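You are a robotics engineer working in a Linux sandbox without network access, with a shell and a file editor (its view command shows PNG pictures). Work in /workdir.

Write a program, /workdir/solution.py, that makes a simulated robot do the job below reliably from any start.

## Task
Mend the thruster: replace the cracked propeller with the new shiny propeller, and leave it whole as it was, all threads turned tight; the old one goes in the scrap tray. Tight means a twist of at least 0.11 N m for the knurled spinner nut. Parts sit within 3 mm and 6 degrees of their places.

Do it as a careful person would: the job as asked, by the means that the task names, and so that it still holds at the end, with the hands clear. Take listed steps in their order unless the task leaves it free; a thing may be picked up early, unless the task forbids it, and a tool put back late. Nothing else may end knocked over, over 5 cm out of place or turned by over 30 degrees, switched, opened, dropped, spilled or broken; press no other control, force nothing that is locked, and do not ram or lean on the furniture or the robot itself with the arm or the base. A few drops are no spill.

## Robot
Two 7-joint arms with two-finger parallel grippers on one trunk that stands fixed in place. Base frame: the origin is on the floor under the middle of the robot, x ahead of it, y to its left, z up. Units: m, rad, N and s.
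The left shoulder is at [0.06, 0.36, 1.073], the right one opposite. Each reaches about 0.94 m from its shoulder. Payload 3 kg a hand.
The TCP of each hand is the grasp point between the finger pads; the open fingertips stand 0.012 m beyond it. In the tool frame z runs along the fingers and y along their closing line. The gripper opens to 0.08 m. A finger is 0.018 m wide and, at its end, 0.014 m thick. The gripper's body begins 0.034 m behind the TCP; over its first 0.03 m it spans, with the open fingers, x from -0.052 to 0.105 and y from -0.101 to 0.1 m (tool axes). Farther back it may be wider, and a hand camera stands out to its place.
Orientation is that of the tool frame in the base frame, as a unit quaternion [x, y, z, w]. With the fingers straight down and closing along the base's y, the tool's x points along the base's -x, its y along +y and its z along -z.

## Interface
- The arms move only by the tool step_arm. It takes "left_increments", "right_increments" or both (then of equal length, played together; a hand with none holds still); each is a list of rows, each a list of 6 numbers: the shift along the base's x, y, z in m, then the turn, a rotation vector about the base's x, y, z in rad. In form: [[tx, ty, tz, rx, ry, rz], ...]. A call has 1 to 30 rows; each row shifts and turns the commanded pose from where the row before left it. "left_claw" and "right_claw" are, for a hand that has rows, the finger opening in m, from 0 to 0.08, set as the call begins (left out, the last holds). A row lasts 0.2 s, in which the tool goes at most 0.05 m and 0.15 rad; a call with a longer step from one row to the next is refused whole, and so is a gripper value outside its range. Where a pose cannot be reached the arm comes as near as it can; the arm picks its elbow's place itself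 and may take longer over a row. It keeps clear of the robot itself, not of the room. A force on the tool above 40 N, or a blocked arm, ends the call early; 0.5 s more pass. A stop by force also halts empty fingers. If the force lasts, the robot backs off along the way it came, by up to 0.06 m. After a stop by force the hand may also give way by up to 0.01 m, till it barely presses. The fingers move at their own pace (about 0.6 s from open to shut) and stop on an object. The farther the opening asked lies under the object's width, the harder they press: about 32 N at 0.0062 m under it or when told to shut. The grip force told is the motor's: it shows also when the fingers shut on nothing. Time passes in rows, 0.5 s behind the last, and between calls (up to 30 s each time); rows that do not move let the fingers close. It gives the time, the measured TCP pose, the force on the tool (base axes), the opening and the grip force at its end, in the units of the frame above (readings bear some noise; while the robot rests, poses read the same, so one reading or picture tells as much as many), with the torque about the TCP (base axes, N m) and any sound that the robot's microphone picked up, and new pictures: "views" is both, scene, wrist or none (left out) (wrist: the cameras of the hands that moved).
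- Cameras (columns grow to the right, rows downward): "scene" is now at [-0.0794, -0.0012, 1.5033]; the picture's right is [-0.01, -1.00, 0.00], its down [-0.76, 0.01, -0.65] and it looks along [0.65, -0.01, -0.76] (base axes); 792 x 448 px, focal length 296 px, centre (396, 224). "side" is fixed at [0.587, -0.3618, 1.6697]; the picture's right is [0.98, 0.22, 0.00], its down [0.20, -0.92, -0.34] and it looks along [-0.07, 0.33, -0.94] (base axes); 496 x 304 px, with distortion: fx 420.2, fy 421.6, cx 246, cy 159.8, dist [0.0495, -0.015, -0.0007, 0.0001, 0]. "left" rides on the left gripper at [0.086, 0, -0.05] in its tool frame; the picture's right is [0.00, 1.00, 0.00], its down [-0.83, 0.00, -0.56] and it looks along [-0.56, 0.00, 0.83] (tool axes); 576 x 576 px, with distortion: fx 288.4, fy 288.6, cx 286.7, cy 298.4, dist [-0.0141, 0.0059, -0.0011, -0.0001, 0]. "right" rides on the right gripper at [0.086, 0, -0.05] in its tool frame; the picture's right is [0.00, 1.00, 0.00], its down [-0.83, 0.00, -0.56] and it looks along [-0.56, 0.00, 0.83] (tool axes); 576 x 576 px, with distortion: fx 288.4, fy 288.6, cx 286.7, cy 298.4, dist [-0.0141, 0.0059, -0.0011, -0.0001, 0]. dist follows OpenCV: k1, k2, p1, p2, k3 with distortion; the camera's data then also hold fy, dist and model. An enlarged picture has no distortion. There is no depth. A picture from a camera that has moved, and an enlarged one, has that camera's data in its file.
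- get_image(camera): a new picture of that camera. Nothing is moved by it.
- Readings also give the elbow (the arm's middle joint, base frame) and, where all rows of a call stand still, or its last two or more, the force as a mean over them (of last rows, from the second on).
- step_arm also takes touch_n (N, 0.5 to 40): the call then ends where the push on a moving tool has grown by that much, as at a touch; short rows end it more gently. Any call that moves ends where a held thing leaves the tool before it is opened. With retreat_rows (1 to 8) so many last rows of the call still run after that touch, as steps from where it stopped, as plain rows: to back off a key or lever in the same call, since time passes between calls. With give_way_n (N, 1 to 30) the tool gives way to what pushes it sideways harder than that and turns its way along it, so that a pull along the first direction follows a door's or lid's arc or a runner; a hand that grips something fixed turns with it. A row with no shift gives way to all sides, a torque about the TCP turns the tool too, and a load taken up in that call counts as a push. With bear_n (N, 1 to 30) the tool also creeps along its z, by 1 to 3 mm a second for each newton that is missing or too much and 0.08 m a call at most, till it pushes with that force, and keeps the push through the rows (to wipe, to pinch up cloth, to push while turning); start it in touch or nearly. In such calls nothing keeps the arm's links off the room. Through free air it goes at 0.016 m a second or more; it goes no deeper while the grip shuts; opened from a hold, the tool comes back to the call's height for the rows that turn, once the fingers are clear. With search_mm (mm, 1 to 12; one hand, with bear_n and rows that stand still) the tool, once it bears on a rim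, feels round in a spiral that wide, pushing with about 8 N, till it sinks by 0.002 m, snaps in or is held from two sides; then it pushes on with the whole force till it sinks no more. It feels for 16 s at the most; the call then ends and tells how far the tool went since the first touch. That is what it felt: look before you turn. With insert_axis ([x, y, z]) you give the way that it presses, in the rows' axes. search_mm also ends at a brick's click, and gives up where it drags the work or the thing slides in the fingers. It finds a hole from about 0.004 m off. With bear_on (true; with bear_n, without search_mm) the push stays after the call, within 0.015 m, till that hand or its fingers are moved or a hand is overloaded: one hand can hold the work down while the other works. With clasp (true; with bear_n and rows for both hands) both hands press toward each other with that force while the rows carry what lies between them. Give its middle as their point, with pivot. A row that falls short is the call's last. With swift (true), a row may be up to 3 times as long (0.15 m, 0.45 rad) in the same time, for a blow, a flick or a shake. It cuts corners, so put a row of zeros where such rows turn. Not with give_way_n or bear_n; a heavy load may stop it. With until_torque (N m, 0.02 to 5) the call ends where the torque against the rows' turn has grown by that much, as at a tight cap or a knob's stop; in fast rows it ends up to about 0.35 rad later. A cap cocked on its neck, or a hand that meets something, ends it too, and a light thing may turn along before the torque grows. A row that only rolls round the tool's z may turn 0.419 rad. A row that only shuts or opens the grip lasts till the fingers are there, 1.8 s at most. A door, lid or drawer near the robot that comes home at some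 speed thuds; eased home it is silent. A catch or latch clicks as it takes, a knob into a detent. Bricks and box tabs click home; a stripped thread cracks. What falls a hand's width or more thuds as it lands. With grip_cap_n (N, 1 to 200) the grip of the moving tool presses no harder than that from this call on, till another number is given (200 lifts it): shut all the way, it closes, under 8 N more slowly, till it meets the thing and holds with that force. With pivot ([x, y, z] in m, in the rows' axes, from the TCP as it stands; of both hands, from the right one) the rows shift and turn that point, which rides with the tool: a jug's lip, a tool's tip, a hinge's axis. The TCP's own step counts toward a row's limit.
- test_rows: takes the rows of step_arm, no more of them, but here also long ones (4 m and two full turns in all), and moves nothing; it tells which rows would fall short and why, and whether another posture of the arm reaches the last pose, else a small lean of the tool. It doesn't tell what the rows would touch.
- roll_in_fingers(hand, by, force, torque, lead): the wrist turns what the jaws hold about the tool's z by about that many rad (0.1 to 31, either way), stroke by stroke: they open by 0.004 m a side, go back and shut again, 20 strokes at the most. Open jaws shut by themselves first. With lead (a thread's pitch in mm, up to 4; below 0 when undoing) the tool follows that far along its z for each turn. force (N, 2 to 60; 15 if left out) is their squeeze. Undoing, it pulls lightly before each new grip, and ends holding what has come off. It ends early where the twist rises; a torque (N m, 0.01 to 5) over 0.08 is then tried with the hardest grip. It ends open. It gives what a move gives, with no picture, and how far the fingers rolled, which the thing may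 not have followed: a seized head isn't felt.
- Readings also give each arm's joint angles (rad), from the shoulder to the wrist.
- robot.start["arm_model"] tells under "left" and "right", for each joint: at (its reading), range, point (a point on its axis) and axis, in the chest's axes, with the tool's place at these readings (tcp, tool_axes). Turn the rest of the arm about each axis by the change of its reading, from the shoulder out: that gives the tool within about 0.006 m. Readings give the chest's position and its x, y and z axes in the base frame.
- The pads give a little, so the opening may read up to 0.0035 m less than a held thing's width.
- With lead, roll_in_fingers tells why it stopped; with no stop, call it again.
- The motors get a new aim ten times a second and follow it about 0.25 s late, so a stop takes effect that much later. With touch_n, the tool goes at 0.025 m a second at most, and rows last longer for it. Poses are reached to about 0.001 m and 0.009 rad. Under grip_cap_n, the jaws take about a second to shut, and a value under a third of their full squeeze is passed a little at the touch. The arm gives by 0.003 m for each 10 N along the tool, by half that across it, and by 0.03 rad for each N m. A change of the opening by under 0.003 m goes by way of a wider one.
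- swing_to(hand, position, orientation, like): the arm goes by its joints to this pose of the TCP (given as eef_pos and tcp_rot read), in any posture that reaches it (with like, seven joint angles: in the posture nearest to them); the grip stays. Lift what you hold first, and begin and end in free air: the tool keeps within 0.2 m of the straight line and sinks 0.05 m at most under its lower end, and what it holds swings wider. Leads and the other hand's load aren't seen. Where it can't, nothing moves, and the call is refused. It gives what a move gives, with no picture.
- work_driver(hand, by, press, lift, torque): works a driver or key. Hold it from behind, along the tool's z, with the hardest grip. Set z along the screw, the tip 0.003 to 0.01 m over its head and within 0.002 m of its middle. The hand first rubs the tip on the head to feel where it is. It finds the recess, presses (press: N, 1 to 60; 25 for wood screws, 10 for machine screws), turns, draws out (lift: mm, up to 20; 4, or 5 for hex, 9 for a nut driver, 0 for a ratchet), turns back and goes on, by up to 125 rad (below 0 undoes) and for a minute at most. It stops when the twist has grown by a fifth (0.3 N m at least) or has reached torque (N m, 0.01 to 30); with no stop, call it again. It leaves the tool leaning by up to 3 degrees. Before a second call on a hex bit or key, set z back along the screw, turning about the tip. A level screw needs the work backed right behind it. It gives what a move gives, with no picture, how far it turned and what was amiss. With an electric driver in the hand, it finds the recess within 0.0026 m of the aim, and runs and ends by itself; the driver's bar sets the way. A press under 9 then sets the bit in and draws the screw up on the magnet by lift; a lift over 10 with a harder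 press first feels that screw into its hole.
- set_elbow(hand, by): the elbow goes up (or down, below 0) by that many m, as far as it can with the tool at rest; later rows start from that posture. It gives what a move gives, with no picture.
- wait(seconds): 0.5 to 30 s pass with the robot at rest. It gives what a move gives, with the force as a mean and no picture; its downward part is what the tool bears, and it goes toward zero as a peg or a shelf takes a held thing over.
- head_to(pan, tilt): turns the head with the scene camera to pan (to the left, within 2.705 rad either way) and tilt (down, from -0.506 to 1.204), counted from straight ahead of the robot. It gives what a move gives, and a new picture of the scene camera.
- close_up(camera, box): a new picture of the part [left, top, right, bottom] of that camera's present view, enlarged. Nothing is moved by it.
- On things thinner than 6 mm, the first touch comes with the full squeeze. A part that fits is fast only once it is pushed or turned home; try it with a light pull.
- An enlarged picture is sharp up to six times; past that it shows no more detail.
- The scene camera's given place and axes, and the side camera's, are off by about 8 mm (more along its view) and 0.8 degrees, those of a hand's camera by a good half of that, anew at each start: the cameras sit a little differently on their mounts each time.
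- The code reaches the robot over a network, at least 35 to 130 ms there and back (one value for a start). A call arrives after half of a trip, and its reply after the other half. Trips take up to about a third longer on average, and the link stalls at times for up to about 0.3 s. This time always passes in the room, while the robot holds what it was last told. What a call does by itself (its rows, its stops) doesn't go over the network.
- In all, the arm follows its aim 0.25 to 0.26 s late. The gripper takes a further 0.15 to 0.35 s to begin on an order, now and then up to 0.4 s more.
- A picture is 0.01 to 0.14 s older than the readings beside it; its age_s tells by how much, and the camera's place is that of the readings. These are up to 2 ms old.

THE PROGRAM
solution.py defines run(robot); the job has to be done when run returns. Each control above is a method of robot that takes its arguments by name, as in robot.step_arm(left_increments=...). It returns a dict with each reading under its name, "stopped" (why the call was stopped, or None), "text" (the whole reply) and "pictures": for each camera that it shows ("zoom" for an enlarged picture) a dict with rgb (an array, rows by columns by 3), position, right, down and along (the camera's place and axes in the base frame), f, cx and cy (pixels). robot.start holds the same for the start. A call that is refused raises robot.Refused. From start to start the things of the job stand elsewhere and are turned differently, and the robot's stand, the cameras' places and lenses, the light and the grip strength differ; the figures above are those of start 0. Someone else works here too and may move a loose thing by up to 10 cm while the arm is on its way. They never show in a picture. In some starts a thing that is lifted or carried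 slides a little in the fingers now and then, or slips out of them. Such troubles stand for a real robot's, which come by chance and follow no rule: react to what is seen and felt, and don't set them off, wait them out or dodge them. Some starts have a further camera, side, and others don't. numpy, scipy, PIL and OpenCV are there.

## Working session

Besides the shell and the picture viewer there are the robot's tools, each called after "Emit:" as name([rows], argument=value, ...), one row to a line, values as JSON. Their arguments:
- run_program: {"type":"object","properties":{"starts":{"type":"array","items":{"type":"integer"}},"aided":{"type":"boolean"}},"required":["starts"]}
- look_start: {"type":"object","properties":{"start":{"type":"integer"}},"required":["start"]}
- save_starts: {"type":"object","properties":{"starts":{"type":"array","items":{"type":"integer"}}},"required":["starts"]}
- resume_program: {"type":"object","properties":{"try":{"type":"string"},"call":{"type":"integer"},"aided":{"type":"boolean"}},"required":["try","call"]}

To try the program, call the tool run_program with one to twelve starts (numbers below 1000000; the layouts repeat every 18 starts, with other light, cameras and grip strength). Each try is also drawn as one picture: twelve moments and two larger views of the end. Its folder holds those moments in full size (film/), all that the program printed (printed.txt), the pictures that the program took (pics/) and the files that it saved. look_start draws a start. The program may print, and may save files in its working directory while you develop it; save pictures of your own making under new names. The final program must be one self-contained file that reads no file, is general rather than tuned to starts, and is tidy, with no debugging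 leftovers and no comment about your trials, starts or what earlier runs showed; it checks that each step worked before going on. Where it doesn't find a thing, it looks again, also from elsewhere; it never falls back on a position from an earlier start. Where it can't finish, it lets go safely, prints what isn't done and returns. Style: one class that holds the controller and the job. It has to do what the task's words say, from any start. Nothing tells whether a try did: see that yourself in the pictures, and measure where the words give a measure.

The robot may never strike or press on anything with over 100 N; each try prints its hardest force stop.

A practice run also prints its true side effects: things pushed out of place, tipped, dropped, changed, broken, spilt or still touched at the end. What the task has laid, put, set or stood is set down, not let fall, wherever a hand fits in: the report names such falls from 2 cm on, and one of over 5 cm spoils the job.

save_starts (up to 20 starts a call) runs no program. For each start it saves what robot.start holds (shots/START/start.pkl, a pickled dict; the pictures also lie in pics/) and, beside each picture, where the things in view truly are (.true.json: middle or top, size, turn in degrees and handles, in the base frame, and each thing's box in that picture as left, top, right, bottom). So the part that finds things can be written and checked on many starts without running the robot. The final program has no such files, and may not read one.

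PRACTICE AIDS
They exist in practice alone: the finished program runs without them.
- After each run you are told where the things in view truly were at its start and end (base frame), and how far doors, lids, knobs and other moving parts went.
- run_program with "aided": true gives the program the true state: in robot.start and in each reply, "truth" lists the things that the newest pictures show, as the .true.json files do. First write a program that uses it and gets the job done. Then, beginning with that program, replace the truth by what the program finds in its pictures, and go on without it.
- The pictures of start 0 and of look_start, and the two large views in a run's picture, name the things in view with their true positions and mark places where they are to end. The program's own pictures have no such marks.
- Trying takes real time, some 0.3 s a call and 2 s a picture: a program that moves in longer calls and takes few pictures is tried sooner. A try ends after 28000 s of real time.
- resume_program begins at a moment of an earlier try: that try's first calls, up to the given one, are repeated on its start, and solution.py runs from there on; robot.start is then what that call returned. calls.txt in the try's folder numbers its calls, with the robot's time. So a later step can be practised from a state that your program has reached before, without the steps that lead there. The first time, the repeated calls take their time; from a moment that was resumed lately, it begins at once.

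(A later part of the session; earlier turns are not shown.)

View /workdir/tmp/sheet.png

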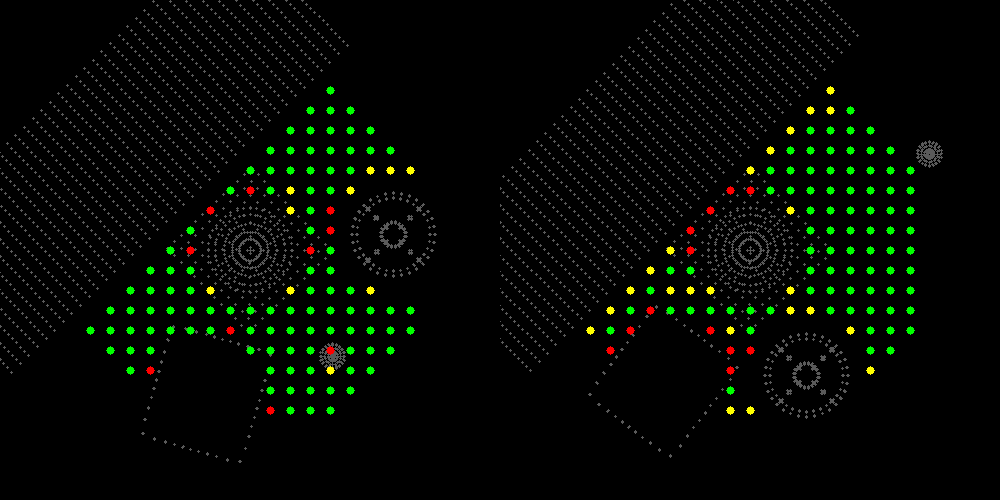

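```bash
cd /workdir && wc -l main.py && cat mk.sh && ls && sed -n 1,420p main.py
```

```text
1136 main.py
#!/bin/bash
# mk.sh [stop_after] : solution.py = program + development wrapper
cd /workdir; cat main.py tmp/debug.py > solution.py; echo "STOP_AFTER = '$1'" >> solution.py; python -m py_compile solution.py && echo built
__pycache__
main.py
mk.sh
pics
runs
shots
solution.py
start0
tmp
"""Mend the thruster: swap the cracked propeller for the new one and close it up again.

One arm does the job. Every part is found by fitting its outline to pictures of the hand
camera, which is first calibrated on the guard; heights and the shaft's axis are refined by touch.
A pose is (position of the middle of the part's foot, rotation matrix), in the base frame.
"""
import cv2
import numpy as np
from scipy.ndimage import binary_fill_holes, distance_transform_edt, map_coordinates
from scipy.spatial.transform import Rotation

UP = np.array([0.0, 0.0, 1.0])
FLAT = np.array([1.0, 1.0, 0.0])
TURN = 2 * np.pi

# The robot.
FINGERS_DOWN = np.diag([-1.0, 1.0, -1.0])
FINGERTIP = 0.012           # how far the fingertips stand beyond the TCP
PAD_DEPTH = 0.006           # how far the middle of a grip lies beyond the TCP
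WRIST_LENGTH = 0.207
WRIST_REACH = 0.785
WRIST_ROLL = (-3.2, 1.6)    # usable range of the last joint
MOUNT_SPREAD = (0.005, 0.008)
HAND_BODY = np.array([      # boxes as (least, greatest) of x, |y| and z in the tool frame
    [[-0.024, 0, -0.25], [0.024, 0.102, -0.034]],
    [[-0.054, 0, -0.25], [0.110, 0.020, -0.036]],
    [[-0.066, 0, -0.25], [0.066, 0.104, -0.095]],
])

# The parts: height, radius, width and height of the place to grip, and turn between like positions.
HEIGHT = {"guard": 0.085, "nut": 0.022, "old": 0.026, "new": 0.026, "tray": 0.024}
RADIUS = {"guard": 0.042, "nut": 0.012, "old": 0.033, "new": 0.033, "tray": 0.075}
GRIP_WIDTH = {"guard": 0.025, "nut": 0.023, "old": 0.017, "new": 0.017}
GRIP_HEIGHT = {"guard": 0.074, "nut": 0.0075, "old": 0.0215, "new": 0.0215}
SYMMETRY = {"guard": TURN / 4, "nut": 0.0, "old": TURN / 3, "new": TURN / 3, "tray": TURN / 2}
LABEL = {"guard": "guard", "nut": "nut", "old": "cracked propeller", "new": "new propeller",
         "tray": "scrap tray"}

# Colours as bands of (least hue, greatest hue, least saturation, least value).
VERDIGRIS = (110, 182, 0.17, 0.12)
COLOURS = {
    "guard": [(11, 33, 0.48, 0.07)],
    "nut": [(-20, 11, 0.38, 0.07)],
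    "old": [(10, 110, 0.2, 0.04), VERDIGRIS],
    "new": [(22, 65, 0.38, 0.07), (40, 70, 0.15, 0.9)],
    "tray": [(205, 245, 0.38, 0.07)],
}

# The thruster: heights over the table.
SEAT = {"guard": 0.040, "nut": 0.074, "old": 0.048, "new": 0.048}
SHAFT_TIP = 0.083
THREAD_LENGTH = 0.006
THREAD_PITCH = 0.001
FIRM_TWIST = 0.19           # the twist aimed at
TIGHT_TWIST = 0.135         # enough where the pads slip before that; the job asks for 0.11 N m
TRAY_FLOOR = 0.004

TRAVEL_HEIGHT = 0.15
SURVEY_HEIGHT = 0.38
MAP_CELL = 0.004
MAP_REACH = 0.42
GOOD_FIT = 0.6


class ThrusterRepair:
    """Controls one arm with its camera and does the repair."""

    def __init__(self, robot):
        self.robot = robot
        self.reading = robot.start
        self.shapes = self.build_shapes()
        self.scene = self.as_view(robot.start["pictures"]["scene"])
        self.mount = np.zeros(6)        # correction to the hand camera's given place and axes
        self.hand = self.eye = None
        self.aim = self.aim_axes = self.yaw = self.lean = None
        self.table = self.axis = None   # the table's height; the shaft's axis at height 0
        self.cells = self.table_top = None
        self.leaflet = np.empty((0, 3))
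        self.poses = {}                 # where each part was last seen or put
        self.first_yaw = {"guard": 0.0}
        self.held = self.in_hand = None

    # ------------------------------------------------------------------ geometry

    @staticmethod
    def rotation(vector):
        return Rotation.from_rotvec(vector).as_matrix()

    @staticmethod
    def attitude(yaw, lean=0.0):
        """Axes of a tool that points down; its camera looks, and it leans, toward yaw."""
        return Rotation.from_euler("ZY", [yaw, -lean]).as_matrix() @ FINGERS_DOWN

    @staticmethod
    def heading(vector):
        return np.arctan2(vector[1], vector[0])

    @staticmethod
    def wrap(angle, period=TURN):
        return (angle + period / 2) % period - period / 2

    @staticmethod
    def tilt(pose):
        return np.arccos(np.clip(pose[1][2, 2], -1, 1))

    @staticmethod
    def apart(first, second):
        return np.linalg.norm((first - second) * FLAT, axis=-1)

    @staticmethod
    def lathe(profile, angles=np.arange(40) * TURN / 40):
        """Points of a (radius, height) profile in mm, turned about z."""
        return np.array([[r * np.cos(a), r * np.sin(a), z] for r, z in profile for a in angles]) / 1000

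    def build_shapes(self):
        """Each part as a list of convex pieces."""
        wall = [(41.1, 0), (41.8, 19), (40.8, 31.2), (36.3, 31.2), (36.7, 0)]
        guard = [self.lathe(wall, (a, a + TURN / 32)) for a in np.arange(32) * TURN / 32]
        guard += [self.lathe([(11, 60.8), (11, 81.4)]), self.lathe([(12.9, 81.4), (12.9, 84), (11.9, 85)])]
        ball = self.lathe([(2.1 * np.cos(a), 2.1 * np.sin(a)) for a in (-1.1, -0.55, 0, 0.55, 1.1)],
                          np.arange(8) * TURN / 8)
        for angle in np.arange(4) * TURN / 4:
            strut = self.lathe([(36.3, 29), (36.3, 48.9), (24, 61.8), (11, 63.5)], [angle])
            guard += [np.vstack([a + ball, b + ball]) for a, b in zip(strut, strut[1:])]

        nut = [self.lathe([(12.3, 0), (12.3, 10.1), (11.1, 12.7), (8.1, 17.5), (4.7, 20.1), (2, 22)])]

        x, y, z = self.lathe([(1, -0.7), (1, 0.7)], np.arange(20) * TURN / 20).T
        blade = np.c_[0.0198 + 12.5 * x, 10 * y * (1 + 200 * x), z]
        blade = blade @ self.rotation([0.51, 0, 0]).T + 0.0075 * UP
        propeller = [self.lathe([(8.6, 0), (8.6, 26)])]
        propeller += [blade @ self.rotation(UP * k * TURN / 3).T for k in range(3)]

        ring = self.lathe([(1000, 0)], np.arange(80) * TURN / 80)
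        square = ring / np.linalg.norm(ring, 20, axis=1)[:, None]
        tray = [np.vstack([square * [0.057, 0.052, 0], square * [0.0575, 0.0525, 0] + 0.023 * UP])]
        return {"guard": guard, "nut": nut, "old": propeller, "new": propeller, "tray": tray}

    def points(self, name, pose):
        return np.vstack(self.shapes[name]) @ pose[1].T + pose[0]

    def middle(self, name, pose):
        return pose[0] + pose[1][:, 2] * HEIGHT[name] / 2

    def upright(self, place, height, yaw=0.0):
        """Pose of a part that stands at this height over the table."""
        return place * FLAT + UP * (self.table + height), self.rotation(UP * yaw)

    def on_thruster(self, name, pose):
        """Whether the part sits on its seat or, the nut, on its thread."""
        lift = pose[0][2] - self.table - SEAT[name] - (name == "nut") * THREAD_LENGTH / 2
        return self.apart(pose[0], self.axis) < 0.004 and abs(lift) < 0.005 and self.tilt(pose) < 0.15

    # ------------------------------------------------------------------ arm

    def read(self, key):
        return np.array(self.reading[f"{self.hand}_{key}"])

    def tool(self):
        return self.read("eef_pos"), Rotation.from_quat(self.read("tcp_rot")).as_matrix()

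    def shoulder(self, hand=None):
        joint = self.robot.start["arm_model"][hand or self.hand]["point"][0]
        return self.reading["chest position"] + np.array(joint) @ np.array(self.reading["chest axes"])

    def use(self, hand):
        """Make this the hand that moves and looks."""
        self.hand = hand
        picture = self.as_view(self.robot.start["pictures"][hand])
        axes = Rotation.from_quat(self.robot.start[f"{hand}_tcp_rot"]).as_matrix()
        offset = (picture["origin"] - self.robot.start[f"{hand}_eef_pos"]) @ axes
        self.eye = dict(picture, origin=offset, axes=picture["axes"] @ axes)
        self.take_pose_as_aim()

    def take_pose_as_aim(self):
        self.aim, self.aim_axes = self.tool()
        middle = np.mean(self.yaw_range(self.aim))
        self.yaw = middle + self.wrap(self.heading(self.aim_axes[:, 1]) - TURN / 4 - middle)
        self.lean = np.arctan2(-self.aim_axes[2, 0], -self.aim_axes[2, 2])
        if self.aim_axes[2, 2] < -np.cos(0.02):
            self.lean, self.aim_axes = 0.0, self.attitude(self.yaw)

    def yaw_range(self, place):
        """The yaws that the wrist can take over this place."""
        sense = 1 if self.hand == "left" else -1
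        return sorted(self.heading(place - self.shoulder()) + sense * roll for roll in WRIST_ROLL)

    def in_reach(self, position, axes):
        return self.apart(position - WRIST_LENGTH * axes[:, 2], self.shoulder()) < WRIST_REACH

    def step(self, rows, opening=None, **options):
        options[f"{self.hand}_increments"] = np.asarray(rows, float).tolist()
        if opening is not None:
            options[f"{self.hand}_claw"] = float(opening)
        self.reading = self.robot.step_arm(**options)
        return self.reading["stopped"]

    def move(self, position=None, yaw=None, lean=None, pace=0.04, turn=0.14, **options):
        """Go in a straight line; tells why the move ended early, or None."""
        position = self.aim if position is None else position
        yaw = self.yaw if yaw is None else yaw
        lean = self.lean if lean is None else lean
        shift, swing = position - self.aim, np.array([yaw - self.yaw, lean - self.lean])
        count = int(max(np.linalg.norm(shift) / pace, abs(swing).sum() / turn)) + 1
        path = [self.aim_axes] + [self.attitude(*([self.yaw, self.lean] + swing * k / count))
                                  for k in range(1, count + 1)]
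        rows = [np.r_[shift / count, Rotation.from_matrix(b @ a.T).as_rotvec()] for a, b in zip(path, path[1:])]
        for first in range(0, count, 30):
            stopped = self.step(rows[first:first + 30], **options)
            if stopped:
                break
        reached, axes = self.tool()
        if not stopped and (np.linalg.norm(reached - position) > 0.006
                            or Rotation.from_matrix(axes @ path[-1].T).magnitude() > 0.05):
            stopped = "fell short"
        if stopped:
            self.take_pose_as_aim()
        else:
            self.aim, self.aim_axes, self.yaw, self.lean = position, path[-1], yaw, lean
        if self.held and self.read("gripper_width") < GRIP_WIDTH[self.held] / 2:
            name, self.held = self.held, None
            self.pause(2.0)
            self.poses[name] = self.aim * FLAT + UP * self.table, self.held_pose()[1]
            raise RuntimeError(f"the {LABEL[name]} slipped out of the fingers")
        return stopped

    def go(self, *target, **options):
        """A move through free air, which has to arrive."""
        stopped = self.move(*target, **options)
        if stopped == "fell short":
            stopped = self.move(*target, **options)
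        if stopped:
            raise RuntimeError(f"the arm did not arrive: {stopped}")

    def settle(self):
        """Work off what the arm is still short of its aim."""
        for _ in range(4):
            position, axes = self.tool()
            shift, twist = self.aim - position, Rotation.from_matrix(self.aim_axes @ axes.T).as_rotvec()
            if np.linalg.norm(shift * [1, 1, 0.7]) < 0.0005 and np.linalg.norm(twist) < 0.012:
                break
            self.step([0.7 * np.r_[shift, twist]])

    def pause(self, seconds):
        self.reading = self.robot.wait(seconds=seconds)

    def set_fingers(self, opening):
        self.step([np.zeros(6)], opening)

    def grasp(self, name):
        self.set_fingers(0.0)
        if not -0.005 < self.read("gripper_width") - GRIP_WIDTH[name] < 0.004:
            self.release(name)
            raise RuntimeError(f"the fingers missed the {LABEL[name]}")
        self.held = name

    def release(self, name):
        self.held = None
        self.set_fingers(GRIP_WIDTH[name] + 0.015)

    def back_off(self, distance=0.035):
        self.move(self.aim - distance * self.aim_axes[:, 2], pace=0.02)

    # ------------------------------------------------------------------ keeping clear

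    def obstacles(self, *without):
        """Points on everything that stands on the table."""
        steps = np.linspace(-0.058, 0.058, 13)
        plate = np.array([[x, y, 0.008] for x in steps for y in steps]) @ self.rotation(UP * self.first_yaw["guard"]).T
        body = self.lathe([(42, 30), (42, 40), (35, 46), (26, 34), (18, 36), (11, 48)])
        shaft = self.lathe([(3, height) for height in np.linspace(55, 1000 * SHAFT_TIP, 5)], np.arange(4) * TURN / 4)
        parts = [self.points(name, pose)[::2] for name, pose in self.poses.items()
                 if name not in without and name != self.held]
        return np.vstack([self.leaflet, np.vstack([plate, body, shaft]) + self.axis + UP * self.table] + parts)

    def room(self, position, axes, opening, obstacles):
        """Distance from the hand in this pose, and its way out along its z, to the nearest obstacle."""
        half = opening / 2
        boxes = np.vstack([HAND_BODY, [[[-0.009, half - 0.008, -0.008], [0.009, half + 0.014, FINGERTIP]],
                                       [[-0.011, half - 0.008, -0.034], [0.011, half + 0.027, -0.008]]]])
        local = ((obstacles - position) @ axes)[:, None]
        local[..., 1] = abs(local[..., 1])
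        outside = np.maximum(np.maximum(boxes[:, 0] - local, local - boxes[:, 1]), 0)
        lowest = position[2] + (HAND_BODY * axes[2]).min(axis=1).sum(axis=1).min()
        return min(np.linalg.norm(outside, axis=2).min(), lowest - self.table)

    def best_hand_pose(self, options, name):
        """The cheapest of (cost, position, yaw, lean) that the arm reaches with room to spare."""
        obstacles, best = self.obstacles(name), None
        for cost, position, yaw, lean in sorted(options, key=lambda option: option[0]):
            if best and cost > best[0]:
                break
            axes, (low, high) = self.attitude(yaw, lean), self.yaw_range(position)
            if low <= yaw <= high and self.in_reach(position, axes):
                room = self.room(position, axes, GRIP_WIDTH[name] + 0.02, obstacles)
                cost += 40 * max(0.0, 0.014 - room) + 0.03 * abs(yaw - self.yaw) + 0.02 * (yaw - (low + high) / 2) ** 2
                if room > 0.003 and (not best or cost < best[0]):
                    best = cost, position, yaw, lean
        if not best:
            raise RuntimeError(f"there is no room for the hand at the {LABEL[name]}")
        return best[1:]

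    def travel(self, place, yaw=None, lean=0.0, height=TRAVEL_HEIGHT, opening=None):
        """Rise, cross above everything and come down to this height over the table."""
        yaw = np.clip(self.yaw if yaw is None else yaw, *self.yaw_range(place))
        obstacles, level = self.obstacles(), self.table + height
        while level < self.table + SURVEY_HEIGHT and any(
                self.room((self.aim + (place - self.aim) * k) * FLAT + UP * level,
                          self.attitude(self.yaw + (yaw - self.yaw) * k, self.lean + (lean - self.lean) * k),
                          0.06, obstacles) < 0.008 for k in np.linspace(0.1, 1, 10)):
            level += 0.02
        if self.aim[2] < level - 0.004:
            self.go(self.aim * FLAT + UP * level, pace=0.02)
        self.go(place * FLAT + UP * level, yaw, lean, opening=opening)
        end = place * FLAT + UP * (self.table + height)
        if self.aim[2] > end[2] + 0.004 and self.room(end, self.aim_axes, 0.06, obstacles) > 0.008:
            self.go(end)

    def go_to_look(self, place, yaw, height=TRAVEL_HEIGHT):
        """For a picture it is enough to come as near as the arm can."""
        try:
            self.travel(place, yaw, height=height, opening=0.08)
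        except RuntimeError as trouble:
            print(f"Looking from where the arm is: {trouble}")
        self.pause(0.5)

    def free_spot(self, name):
        """A clear place on the table, near the thruster, where the hand can come at this part."""
        spare = distance_transform_edt(self.table_top) * MAP_CELL - RADIUS[name] - 0.03
        spare = np.minimum(spare, distance_transform_edt(~self.under_leaflet()) * MAP_CELL - 0.09)
        spare = np.minimum(spare, WRIST_REACH - 0.06 - self.apart(self.cells, self.shoulder()))
        from_axis = self.apart(self.cells, self.axis)
        spare = np.minimum(spare, from_axis - 0.135)
        for other, pose in self.poses.items():
            if other != name:
                needed = 0.13 if {name, other} & {"guard", "tray"} else 0.085
                spare = np.minimum(spare, self.apart(self.cells, pose[0]) - needed)
        from_edge = distance_transform_edt(binary_fill_holes(self.table_top)) * MAP_CELL
        cost = from_axis - 8 * np.minimum(spare, 0) - 2.5 * np.minimum(from_edge, 0.11)
        return self.cells[self.table_top][cost[self.table_top].argmin()]

    def under_leaflet(self):
        return self.fill_hull(self.cells.shape[:2], (self.leaflet - self.cells[0, 0])[:, 1::-1] / MAP_CELL) > 0

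    # ------------------------------------------------------------------ pictures

    @staticmethod
    def as_view(picture, on_hand=False):
        axes = Rotation.from_matrix([picture["right"], picture["down"], picture["along"]]).as_matrix()
        return {"rgb": np.asarray(picture["rgb"]), "origin": np.array(picture["position"]), "axes": axes,
                "f": picture["f"], "centre": np.array([picture["cx"], picture["cy"]]),
                "cast": ThrusterRepair.colour_cast(picture["rgb"]), "on_hand": on_hand, "masks": {}}

    @staticmethod
    def colour_cast(rgb):
        """The colour that grey has in a wide picture, most of which is grey."""
        pixels = np.asarray(rgb, np.float32)[::3, ::3].reshape(-1, 3) + 1
        return np.median(pixels / pixels[:, [1]], axis=0)

    def camera(self, view, mount=None):
        """True place and axes of the camera that took this view."""
        if not view["on_hand"]:
            return view["origin"], view["axes"]
        mount = self.mount if mount is None else mount
        return view["origin"] + mount[:3] @ view["axes"], self.rotation(mount[3:]) @ view["axes"]

    def project(self, view, points, mount=None):
        origin, axes = self.camera(view, mount)
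        local = (points - origin) @ axes.T
        return view["f"] * local[..., :2] / np.maximum(local[..., 2:], 0.005) + view["centre"]

    def rays(self, view, pixels):
        origin, axes = self.camera(view)
        directions = np.c_[(pixels - view["centre"]) / view["f"], np.ones(len(pixels))] @ axes
        return origin, directions / np.linalg.norm(directions, axis=1)[:, None]

    def pixel_size(self, view, point):
        return np.linalg.norm(point - view["origin"]) / view["f"]

    def look(self, target=None, radius=None, scene=False):
        """A picture without distortion: all that the camera sees, or so much round the target."""
        wide = self.scene
        if not scene:
            position, axes = self.tool()
            wide = dict(self.eye, origin=position + axes @ self.eye["origin"], axes=self.eye["axes"] @ axes.T)
        size = np.array(wide["rgb"].shape[1::-1])
        box = np.r_[0, 0, size]
        if target is not None:
            half = np.clip(1.15 * radius / self.pixel_size(wide, target), 40, size.min() / 2)
            middle = np.clip(self.project(wide, target), half, size - half)
            box = np.r_[middle - half, middle + half].astype(int)
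        reply = self.robot.close_up(camera="scene" if scene else self.hand, box=box.tolist())
        view = self.as_view(reply["pictures"]["zoom"], on_hand=not scene)
        if target is not None:
            view["cast"] = wide["cast"]
        if not scene:
            view["tool"] = position, axes, self.read("gripper_width")
        return view

    def look_at(self, name, pose, margin=0.012):
        return self.look(self.middle(name, pose), np.hypot(RADIUS[name], HEIGHT[name] / 2) + margin)

    @staticmethod
    def colour_mask(view, bands):
        """How much each pixel has one of these colours, from 0 to 1."""
        key = tuple(bands)
        if key not in view["masks"]:
            smooth = cv2.GaussianBlur(view["rgb"] / (255 * view["cast"]), (0, 0), 0.7)
            hue, saturation, value = cv2.split(cv2.cvtColor(smooth, cv2.COLOR_RGB2HSV))
            hue = (hue + 60) % 360 - 60
            mask = np.any([(hue > low) & (hue < high) & (saturation > pure) & (value > bright)
                           for low, high, pure, bright in bands], axis=0)
            view["masks"][key] = cv2.GaussianBlur(mask.astype(np.float32), (0, 0), 0.9)
        return view["masks"][key]

    @staticmethod
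    def sample(image, pixels, outside=0.0):
        return map_coordinates(image, [pixels[..., 1], pixels[..., 0]], order=1, cval=outside)

    @staticmethod
```

```bash
cd /workdir && sed -n 420,800p main.py
```

```text
    @staticmethod
    def fill_hull(size, pixels):
        image = np.zeros(size, np.float32)
        if len(pixels):
            cv2.fillConvexPoly(image, cv2.convexHull(np.clip(pixels, -3000, 3000).round().astype(np.int32)), 1.0)
        return image

    def outline(self, name, view, pose, mount=None):
        """Points of the part (in its own frame) on its outline in this view, and their outward normals."""
        filled = np.zeros(view["rgb"].shape[:2], np.float32)
        spacing = max(2.0, RADIUS[name] / 20 / self.pixel_size(view, pose[0]))
        points, normals = [], []
        for piece in self.shapes[name]:
            pixels = np.clip(self.project(view, piece @ pose[1].T + pose[0], mount), -3000, 3000)
            start = cv2.convexHull(pixels.astype(np.float32), returnPoints=False)[:, 0]
            cv2.fillConvexPoly(filled, np.round(pixels[start] * 16).astype(np.int32), 1.0, shift=4)
            end = np.roll(start, -1)
            sides = pixels[end] - pixels[start]
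            lengths = np.hypot(*sides.T) + 1e-9
            run = np.r_[0, np.cumsum(lengths)]
            marks = np.arange(spacing / 2, run[-1], spacing)
            side = np.searchsorted(run, marks) - 1
            share = ((marks - run[side]) / lengths[side])[:, None]
            points.append(piece[start[side]] * (1 - share) + piece[end[side]] * share)
            normals.append(sides[side, ::-1] * [1, -1] / lengths[side, None])
        points, normals = np.vstack(points), np.vstack(normals)
        placed = points @ pose[1].T + pose[0]
        beyond = self.project(view, placed, mount) + 2.5 * normals
        bare = self.sample(filled, beyond, outside=1.0) < 0.2
        if view["on_hand"]:
            bare &= ~self.behind_fingers(view, placed, beyond)
        return points[bare], normals[bare]

    def behind_fingers(self, view, points, pixels):
        position, axes, opening = view["tool"]
        finger = np.array([[x, opening / 2 + y, z] for x in (-0.01, 0.01)
                           for y, z in ((0, 0.013), (0.015, 0.013), (0, -0.04), (0.03, -0.04))])
        covered = sum(self.fill_hull(view["rgb"].shape[:2], self.project(view, finger * [1, side, 1] @ axes.T + position))
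                      for side in (-1, 1))
        return (self.sample(covered, pixels) > 0.2) & ((points - position) @ axes[:, 0] < 0.009)

    def edge_pairs(self, name, view, pose, reach, mount=None):
        """Outline points, their normals and the nearest edges of the part's colour, and the share paired."""
        points, normals = self.outline(name, view, pose, mount)
        pixels = self.project(view, points @ pose[1].T + pose[0], mount)
        span = np.clip(reach / self.pixel_size(view, pose[0]), 2, 150)
        steps = np.linspace(-span, span, 2 * int(min(span, 40)) + 1)
        level = self.sample(self.colour_mask(view, COLOURS[name]),
                            pixels[:, None] + normals[:, None] * steps[:, None], outside=np.nan) - 0.5
        leaving = (level[:, :-1] > 0) & (level[:, 1:] <= 0)
        row = np.flatnonzero(leaving.any(axis=1))
        at = np.where(leaving[row], abs(steps[:-1] + steps[1:]), np.inf).argmin(axis=1)
        offset = steps[at] + (steps[1] - steps[0]) * level[row, at] / (level[row, at] - level[row, at + 1])
        edges = pixels[row] + normals[row] * offset[:, None]
        return points[row], normals[row], edges, span, len(row) / max(len(points), 30)

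    def fit(self, name, views, pose, spread, reach=0.008, calibrate=False):
        """Move a pose till its outlines lie on the edges in the views.

        spread says how far it may be off sideways, in height, in tilt and in yaw; a held part can
        only tilt about the line between the pads. Gives the share of the outlines that lies on
        edges, and the pose.
        """
        sideways, height, tilt, yaw = spread
        held = name == self.held
        frame, pivot = (views[0]["tool"][1], GRIP_HEIGHT[name]) if held else (np.eye(3), HEIGHT[name] / 2)
        scale = np.r_[sideways, sideways, height, tilt * (not held), tilt, yaw * bool(SYMMETRY[name]),
                      np.repeat(MOUNT_SPREAD, 3) * calibrate, 0.7]

        def unpack(values):
            change = values * scale
            axes = self.rotation(frame @ change[3:6]) @ pose[1]
            position = pose[0] + frame @ change[:3] + (pose[1] - axes)[:, 2] * pivot
            return (position, axes), self.mount + change[6:12], change[12]

        def misfit(values, pairs):
            (position, axes), mount, blur = unpack(values)
            return np.concatenate([
                ((self.project(view, points @ axes.T + position, mount) - edges) * normals).sum(axis=1) + blur
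                for view, (points, normals, edges, _, _) in zip(views, pairs)])

        values, free = np.zeros(13), np.eye(13)[scale > 0]
        for distance in np.geomspace(reach, 0.001, 9):
            current, mount, _ = unpack(values)
            pairs = [self.edge_pairs(name, view, current, distance, mount) for view in views]
            error = misfit(values, pairs)
            if len(error) < 10:
                return 0.0, pose
            slopes = np.array([(misfit(values + 1e-4 * unit, pairs) - error) / 1e-4 for unit in free])
            spans = np.concatenate([np.full(len(pair[0]), pair[3]) for pair in pairs])
            weighted = slopes * 40 * len(views) / len(error) / (1 + (3 * error / spans) ** 2)
            values -= np.linalg.solve(weighted @ slopes.T + np.eye(len(free)), weighted @ error + free @ values) @ free
        found, self.mount, _ = unpack(values)
        slack = max(0.0007, RADIUS[name] / 36)
        return np.mean([self.edge_pairs(name, view, found, slack)[4] for view in views]), found

    def fit_upright(self, name, views, position, height_spread, tilt_spread=0.0):
        """The best fit of a standing part at any yaw."""
        yaws = np.arange(0, SYMMETRY[name] or 0.1, TURN / 12)
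        return max((self.fit(name, views, (position, self.rotation(UP * yaw)),
                             (0.02, height_spread, tilt_spread, 0.4), reach=0.6 * RADIUS[name]) for yaw in yaws),
                   key=lambda result: result[0])

    def fit_tipped(self, name, views, middle):
        """The best fit of a part that lies any way round."""
        trials = []
        for tilt in np.radians([45, 90, 135, 180]):
            for heading in np.arange(8 if tilt < 3 else 1) * TURN / 8:
                for roll in np.arange(0, SYMMETRY[name] or 0.1, TURN / 8):
                    axes = Rotation.from_euler("ZYZ", [heading, tilt, roll]).as_matrix()
                    start = middle - axes[:, 2] * HEIGHT[name] / 2, axes
                    trials.append(self.fit(name, views, start, (0.02, 0.02, 0.5, 0.5), reach=0.6 * RADIUS[name]))
        return max(trials, key=lambda result: result[0])

    def sightings(self, name, views, heights):
        """Places at these heights over the table where all views show the part's colour, likeliest first."""
        layers = []
        for height in heights:
            plans = [self.sample(self.colour_mask(view, COLOURS[name]),
                                 self.project(view, self.cells + UP * (self.table + height))) for view in views]
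            core, round_it = (cv2.GaussianBlur(np.min(plans, axis=0), (0, 0), share * RADIUS[name] / MAP_CELL)
                              for share in (0.6, 1.8))
            layers.append(core - 1.5 * round_it)
        density = np.max(layers, axis=0) * ~self.under_leaflet()
        if self.table_top is not None:
            density *= self.fill_hull(density.shape, np.argwhere(self.table_top)[:, ::-1])
        peaks = (density == cv2.dilate(density, np.ones((7, 7)))) & (density > 0.06)
        places = self.cells[peaks] + UP * (self.table + np.array(heights)[np.argmax(layers, axis=0)[peaks], None])
        return places[np.argsort(-density[peaks])[:8]]

    def sight_upright(self, name, views, foot):
        """The best fit among all sightings of a part that stands this high over the table."""
        places = self.sightings(name, views, [foot + HEIGHT[name] / 3])
        return max((self.fit_upright(name, views, self.upright(place, foot)[0], 0.02) for place in places),
                   key=lambda result: result[0], default=(0.0, None))

    # ------------------------------------------------------------------ finding the work

    def centre_map(self, place):
        steps = np.arange(-MAP_REACH, MAP_REACH, MAP_CELL)
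        self.cells = np.stack(np.meshgrid(steps, steps, [0.0], indexing="ij"), axis=-1)[:, :, 0] + place * FLAT

    def spot_work(self):
        """Find the tray in the head camera, the table's height from its size, and the parts round it."""
        mask = (self.colour_mask(self.scene, COLOURS["tray"]) > 0.5).astype(np.uint8)
        _, _, stats, centres = cv2.connectedComponentsWithStats(mask)
        for blob in 1 + np.argsort(-stats[1:, cv2.CC_STAT_AREA])[:3]:
            origin, (direction,) = self.rays(self.scene, centres[[blob]])
            slant = abs(direction[2]) / (direction @ self.scene["axes"][2]) ** 3
            place = origin + direction * self.scene["f"] * np.sqrt(0.014 * slant / stats[blob, cv2.CC_STAT_AREA])
            view = self.look(place, 0.12, scene=True)
            score, tray = self.fit_upright("tray", [view], place - UP * HEIGHT["tray"] / 2, 0.1)
            if score < GOOD_FIT:
                continue
            self.table = tray[0][2]
            self.centre_map(tray[0])
            score, guard = self.sight_upright("guard", [self.look(tray[0], 0.3, scene=True)], SEAT["guard"])
            if score < GOOD_FIT - 0.2:
                continue
            self.axis, self.poses = guard[0] * FLAT, {"tray": tray, "guard": guard}
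            self.centre_map(self.axis)
            score, new = self.sight_upright("new", [self.look(guard[0], 0.3, scene=True)], 0.0)
            if score > GOOD_FIT - 0.2:
                self.poses["new"] = new
            return True
        return False

    def park(self, hand):
        """Bring an arm in, high and out of the way."""
        self.use(hand)
        place = self.shoulder() * [1, 0.85, 1] + [0.27, 0, 0.18]
        self.move(place, 0.0, 0.0)

    def choose_arm(self):
        if not self.spot_work():
            self.park("left")
            self.park("right")
            for pan in (0.0, 0.7, -0.7, 1.4, -1.4):
                self.scene = self.as_view(self.robot.head_to(pan=pan, tilt=0.85)["pictures"]["scene"])
                if self.spot_work():
                    break
            else:
                raise RuntimeError("the thruster and the tray are not to be seen")
        places = np.array([pose[0] for pose in self.poses.values()])
        near, far = sorted(("left", "right"), key=lambda hand: (self.apart(places, self.shoulder(hand)) ** 4).sum())
        self.park(far)
        self.use(near)

    def overview(self, aside=0.0):
        """Two wide pictures of the work from high up, a little apart."""
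        yaw = self.heading(self.axis - self.shoulder()) + aside
        views = []
        for shift in (-0.06, 0.06):
            place = self.axis + self.rotation(UP * yaw) @ [-0.11, shift, 0]
            self.go_to_look(place, yaw, SURVEY_HEIGHT)
            views.append(self.look())
        self.eye["cast"] = views[0]["cast"]
        return views

    def map_leaflet(self, views):
        """The leaflet is the plane that most of the detail above the table lies on."""
        sift = cv2.SIFT_create(contrastThreshold=0.02)
        (keys_a, marks_a), (keys_b, marks_b) = (
            sift.detectAndCompute(cv2.cvtColor(view["rgb"], cv2.COLOR_RGB2GRAY), None) for view in views)
        matches = cv2.BFMatcher(cv2.NORM_L2, crossCheck=True).match(marks_a, marks_b)
        origin_a, rays_a = self.rays(views[0], np.array([keys_a[match.queryIdx].pt for match in matches]))
        origin_b, rays_b = self.rays(views[1], np.array([keys_b[match.trainIdx].pt for match in matches]))
        across = np.cross(rays_a, rays_b)
        size = np.linalg.norm(across, axis=1) + 1e-9
        depth = (np.cross(origin_b - origin_a, rays_b) * across).sum(axis=1) / size ** 2
        points = origin_a + rays_a * depth[:, None]
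        points = points[(abs(across @ (origin_b - origin_a)) / size < 0.003)
                        & (abs(points[:, 2] - self.table - 0.18) < 0.16)
                        & (abs(self.apart(points, self.axis) - 0.23) < 0.17)]
        if len(points) < 15:
            return
        trios = points[np.random.default_rng(0).integers(len(points), size=(3, 400))]
        normals = np.cross(trios[1] - trios[0], trios[2] - trios[0])
        near = abs(((points[:, None] - trios[0]) * normals).sum(axis=2)) < 0.005 * np.linalg.norm(normals, axis=1)
        points = points[near[:, near.sum(axis=0).argmax()]]
        if len(points) < 15:
            return
        centre = points.mean(axis=0)
        normal = np.linalg.svd(points - centre, full_matrices=False)[2][2]
        along = np.cross(UP, normal) / np.linalg.norm(normal[:2])
        rise = np.cross(normal, along)
        offsets = (points - centre) @ along
        self.leaflet = np.array([centre + along * offset + rise * (height - centre[2]) / rise[2]
                                 for offset in np.arange(offsets.min() - 0.04, offsets.max() + 0.045, 0.012)
                                 for height in np.arange(self.table, points[:, 2].max() + 0.04, 0.01)])

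    def map_table(self, views):
        """Mark the cells that have the colour that prevails round the thruster."""
        ring = (abs(self.apart(self.cells, self.axis) - 0.11) < 0.03) & ~self.under_leaflet()
        top = np.zeros(ring.shape, bool)
        for view in views:
            pixels = self.project(view, self.cells + UP * self.table)
            red, green, blue = (np.log(4 + self.sample(channel, pixels))
                                for channel in cv2.split(cv2.GaussianBlur(view["rgb"].astype(np.float32), (0, 0), 1.2)))
            colour = np.stack([(red - green) / 0.08, (blue - green) / 0.08, green / 0.7], axis=-1)
            hidden = self.fill_hull(view["rgb"].shape[:2], self.project(view, self.leaflet))
            top |= ((np.linalg.norm(colour - np.median(colour[ring], axis=0), axis=-1) < 1)
                    & (self.sample(hidden, pixels) < 0.5))
        _, labels = cv2.connectedComponents(cv2.morphologyEx(top.astype(np.uint8), cv2.MORPH_OPEN, np.ones((3, 3))))
        self.table_top = labels == np.bincount(labels[ring & top]).argmax()

    def feel_knob(self, force):
        """Height of the guard's knob, touched with shut fingers."""
        top = self.axis + UP * (self.table + SEAT["guard"] + HEIGHT["guard"] + FINGERTIP)
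        self.travel(self.axis, height=TRAVEL_HEIGHT + 0.015, opening=0.0)
        self.set_fingers(0.0)
        if not self.move(top - UP * 0.018, pace=0.004, touch_n=force):
            raise RuntimeError("the guard's knob is not where it was seen")
        height = self.tool()[0][2] - FINGERTIP
        self.back_off(0.02)
        return height

    def calibrate(self, views, guard):
        """Find the hand camera's true mount and the guard's pose, with which all views agree."""
        sight = guard[0] - views[0]["origin"]
        guesses = [sight * share for share in (0, -0.03, 0.03, -0.06, 0.06)]
        trials = []
        for guess in guesses + list(0.008 * np.vstack([np.eye(3), -np.eye(3)])):
            self.mount, pose = np.zeros(6), (guard[0] + guess, guard[1])
            for reach in (0.02, 0.005):
                score, pose = self.fit("guard", views, pose, (0.01, 0.01, 0, 0.2), reach, calibrate=True)
            trials.append((score, pose, self.mount))
            if score > GOOD_FIT + 0.2:
                break
        score, pose, self.mount = max(trials, key=lambda trial: trial[0])
        if score < GOOD_FIT:
            raise RuntimeError("the pictures of the guard do not agree")
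        return pose

    def survey(self):
        """Find the thruster and all round it, and calibrate the hand camera on the guard."""
        self.choose_arm()
        for aside in (0.0, 0.7, -0.7):
            far = self.overview(aside)
            score, guard = self.sight_upright("guard", far, SEAT["guard"])
            if score > GOOD_FIT - 0.15:
                break
        else:
            raise RuntimeError("the hand camera does not find the guard")
        self.poses = {"guard": guard}
        self.axis, self.table = guard[0] * FLAT, guard[0][2] - SEAT["guard"]
        self.map_leaflet(far)

        near = []
        low, high = self.yaw_range(self.axis)
        for yaw in sorted(np.linspace(low + 0.1, high - 0.1, 4), reverse=self.yaw > (low + high) / 2):
            self.go_to_look(self.axis, yaw, TRAVEL_HEIGHT + 0.025)
            near.append(self.look_at("guard", guard, 0.015))
        guard = self.calibrate(far + near, guard)
        self.poses["guard"], self.axis, self.table = guard, guard[0] * FLAT, guard[0][2] - SEAT["guard"]

        self.table = self.feel_knob(3) - HEIGHT["guard"] - SEAT["guard"]
        guard = self.axis + UP * (self.table + SEAT["guard"]), guard[1]
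        _, guard = self.fit("guard", far + near, guard, (0.005, 0, 0, 0.1), calibrate=True)
        self.poses["guard"], self.axis = guard, guard[0] * FLAT
        self.first_yaw["guard"] = self.heading(guard[1][:, 0])
        for name in ("old", "nut"):
            self.poses[name] = self.upright(self.axis, SEAT[name])
        self.map_leaflet(far)
        self.map_table(far)
        for name in ("tray", "new"):
            score, pose = self.sight_upright(name, far, 0.0)
            if score > GOOD_FIT:
                self.poses[name] = pose
            else:
                self.find(name)

    def inspect(self, name, middle):
        """Look at one place from two sides; the pose of the part there, or None."""
        place = middle * FLAT
        outward = place - self.shoulder() * FLAT
        place = place - outward * max(0.0, 1 - (WRIST_REACH - 0.02) / np.linalg.norm(outward))
        low, high = self.yaw_range(place)
        first = np.clip(self.yaw, low, high) if self.apart(place, middle) < 0.01 else self.heading(outward) - 0.6
        views = []
        for yaw in (first, first + (1.2 if first < (low + high) / 2 else -1.2)):
            self.go_to_look(place, yaw)
            views.append(self.look(middle, np.hypot(RADIUS[name], HEIGHT[name] / 2) + 0.02))
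        score, pose = self.fit_upright(name, views, middle - UP * HEIGHT[name] / 2, 0.01, 0.15)
        if score < 0.85 and name != "tray":
            tipped_score, tipped = self.fit_tipped(name, views, middle)
            if tipped_score > score + 0.05:
                score, pose = tipped_score, tipped
        if score < GOOD_FIT - 0.1:
            return None
        if self.tilt(pose) < 0.06 and abs(pose[0][2] - self.table) < 0.0025:
            pose = self.upright(pose[0], 0.0, self.heading(pose[1][:, 0]))
        if name in ("old", "new"):
            blades = np.array([piece.mean(axis=0) + 0.7 * (piece - piece.mean(axis=0))
                               for piece in self.shapes[name][1:]]) @ pose[1].T + pose[0]
            marks = np.mean([self.sample(self.colour_mask(view, [VERDIGRIS]), self.project(view, blades))
                             for view in views])
            if (marks > 0.02) != (name == "old"):
                return None
        return pose

    def unlikely(self, name, place):
        """Ranks sightings: far from where the part was, or at another part, they are looked at later."""
        far = name in self.poses and self.apart(place, self.poses[name][0]) > 0.15
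        return far + 2 * any(self.apart(place, pose[0]) < RADIUS[other]
                             for other, pose in self.poses.items() if other not in (name, "tray"))

    def find(self, name):
        """The pose of a loose part: where it was last, else wherever a search shows it."""
        pose = name in self.poses and self.inspect(name, self.middle(name, self.poses[name]))
        for aside in (0.0, 0.9, -0.9, 0.0):
            if pose:
                break
            places = self.sightings(name, self.overview(aside), np.arange(0.01, 0.1, 0.01))
            for place in sorted(places, key=lambda place: self.unlikely(name, place))[:3]:
                pose = pose or self.inspect(name, place)
        if not pose:
            raise RuntimeError(f"the {LABEL[name]} is nowhere to be seen")
        if name in self.poses and SYMMETRY[name]:
            alike = [pose[1] @ self.rotation(UP * turn) for turn in np.arange(0, TURN - 0.1, SYMMETRY[name])]
            pose = pose[0], max(alike, key=lambda axes: np.trace(axes.T @ self.poses[name][1]))
        self.poses[name] = pose
        return pose

    # ------------------------------------------------------------------ handling parts

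    def grip_pose(self, name, pose, axes):
        """Where the TCP goes to grip a part with these tool axes, the fingertips off the table."""
        position = pose[0] + pose[1][:, 2] * GRIP_HEIGHT[name] - PAD_DEPTH * axes[:, 2]
        tips = position[2] + FINGERTIP * axes[2, 2] - 0.009 * abs(axes[2, 0])
        return position + axes[:, 2] * max(0.0, self.table + 0.0015 - tips) / axes[2, 2]

    def plan_grip(self, name, pose):
        """Position, yaw and lean of the hand that grips the part most nearly along its axis."""
        axis = pose[1][:, 2]
        yaws = np.arange(-TURN, TURN, TURN / 36)
        if self.tilt(pose) > 0.15:
            yaws = self.heading(axis) + np.arange(-3, 4) * TURN / 2
        options = []
        for yaw in yaws:
            for lean in np.radians(np.arange(-50, 51, 5)):
```

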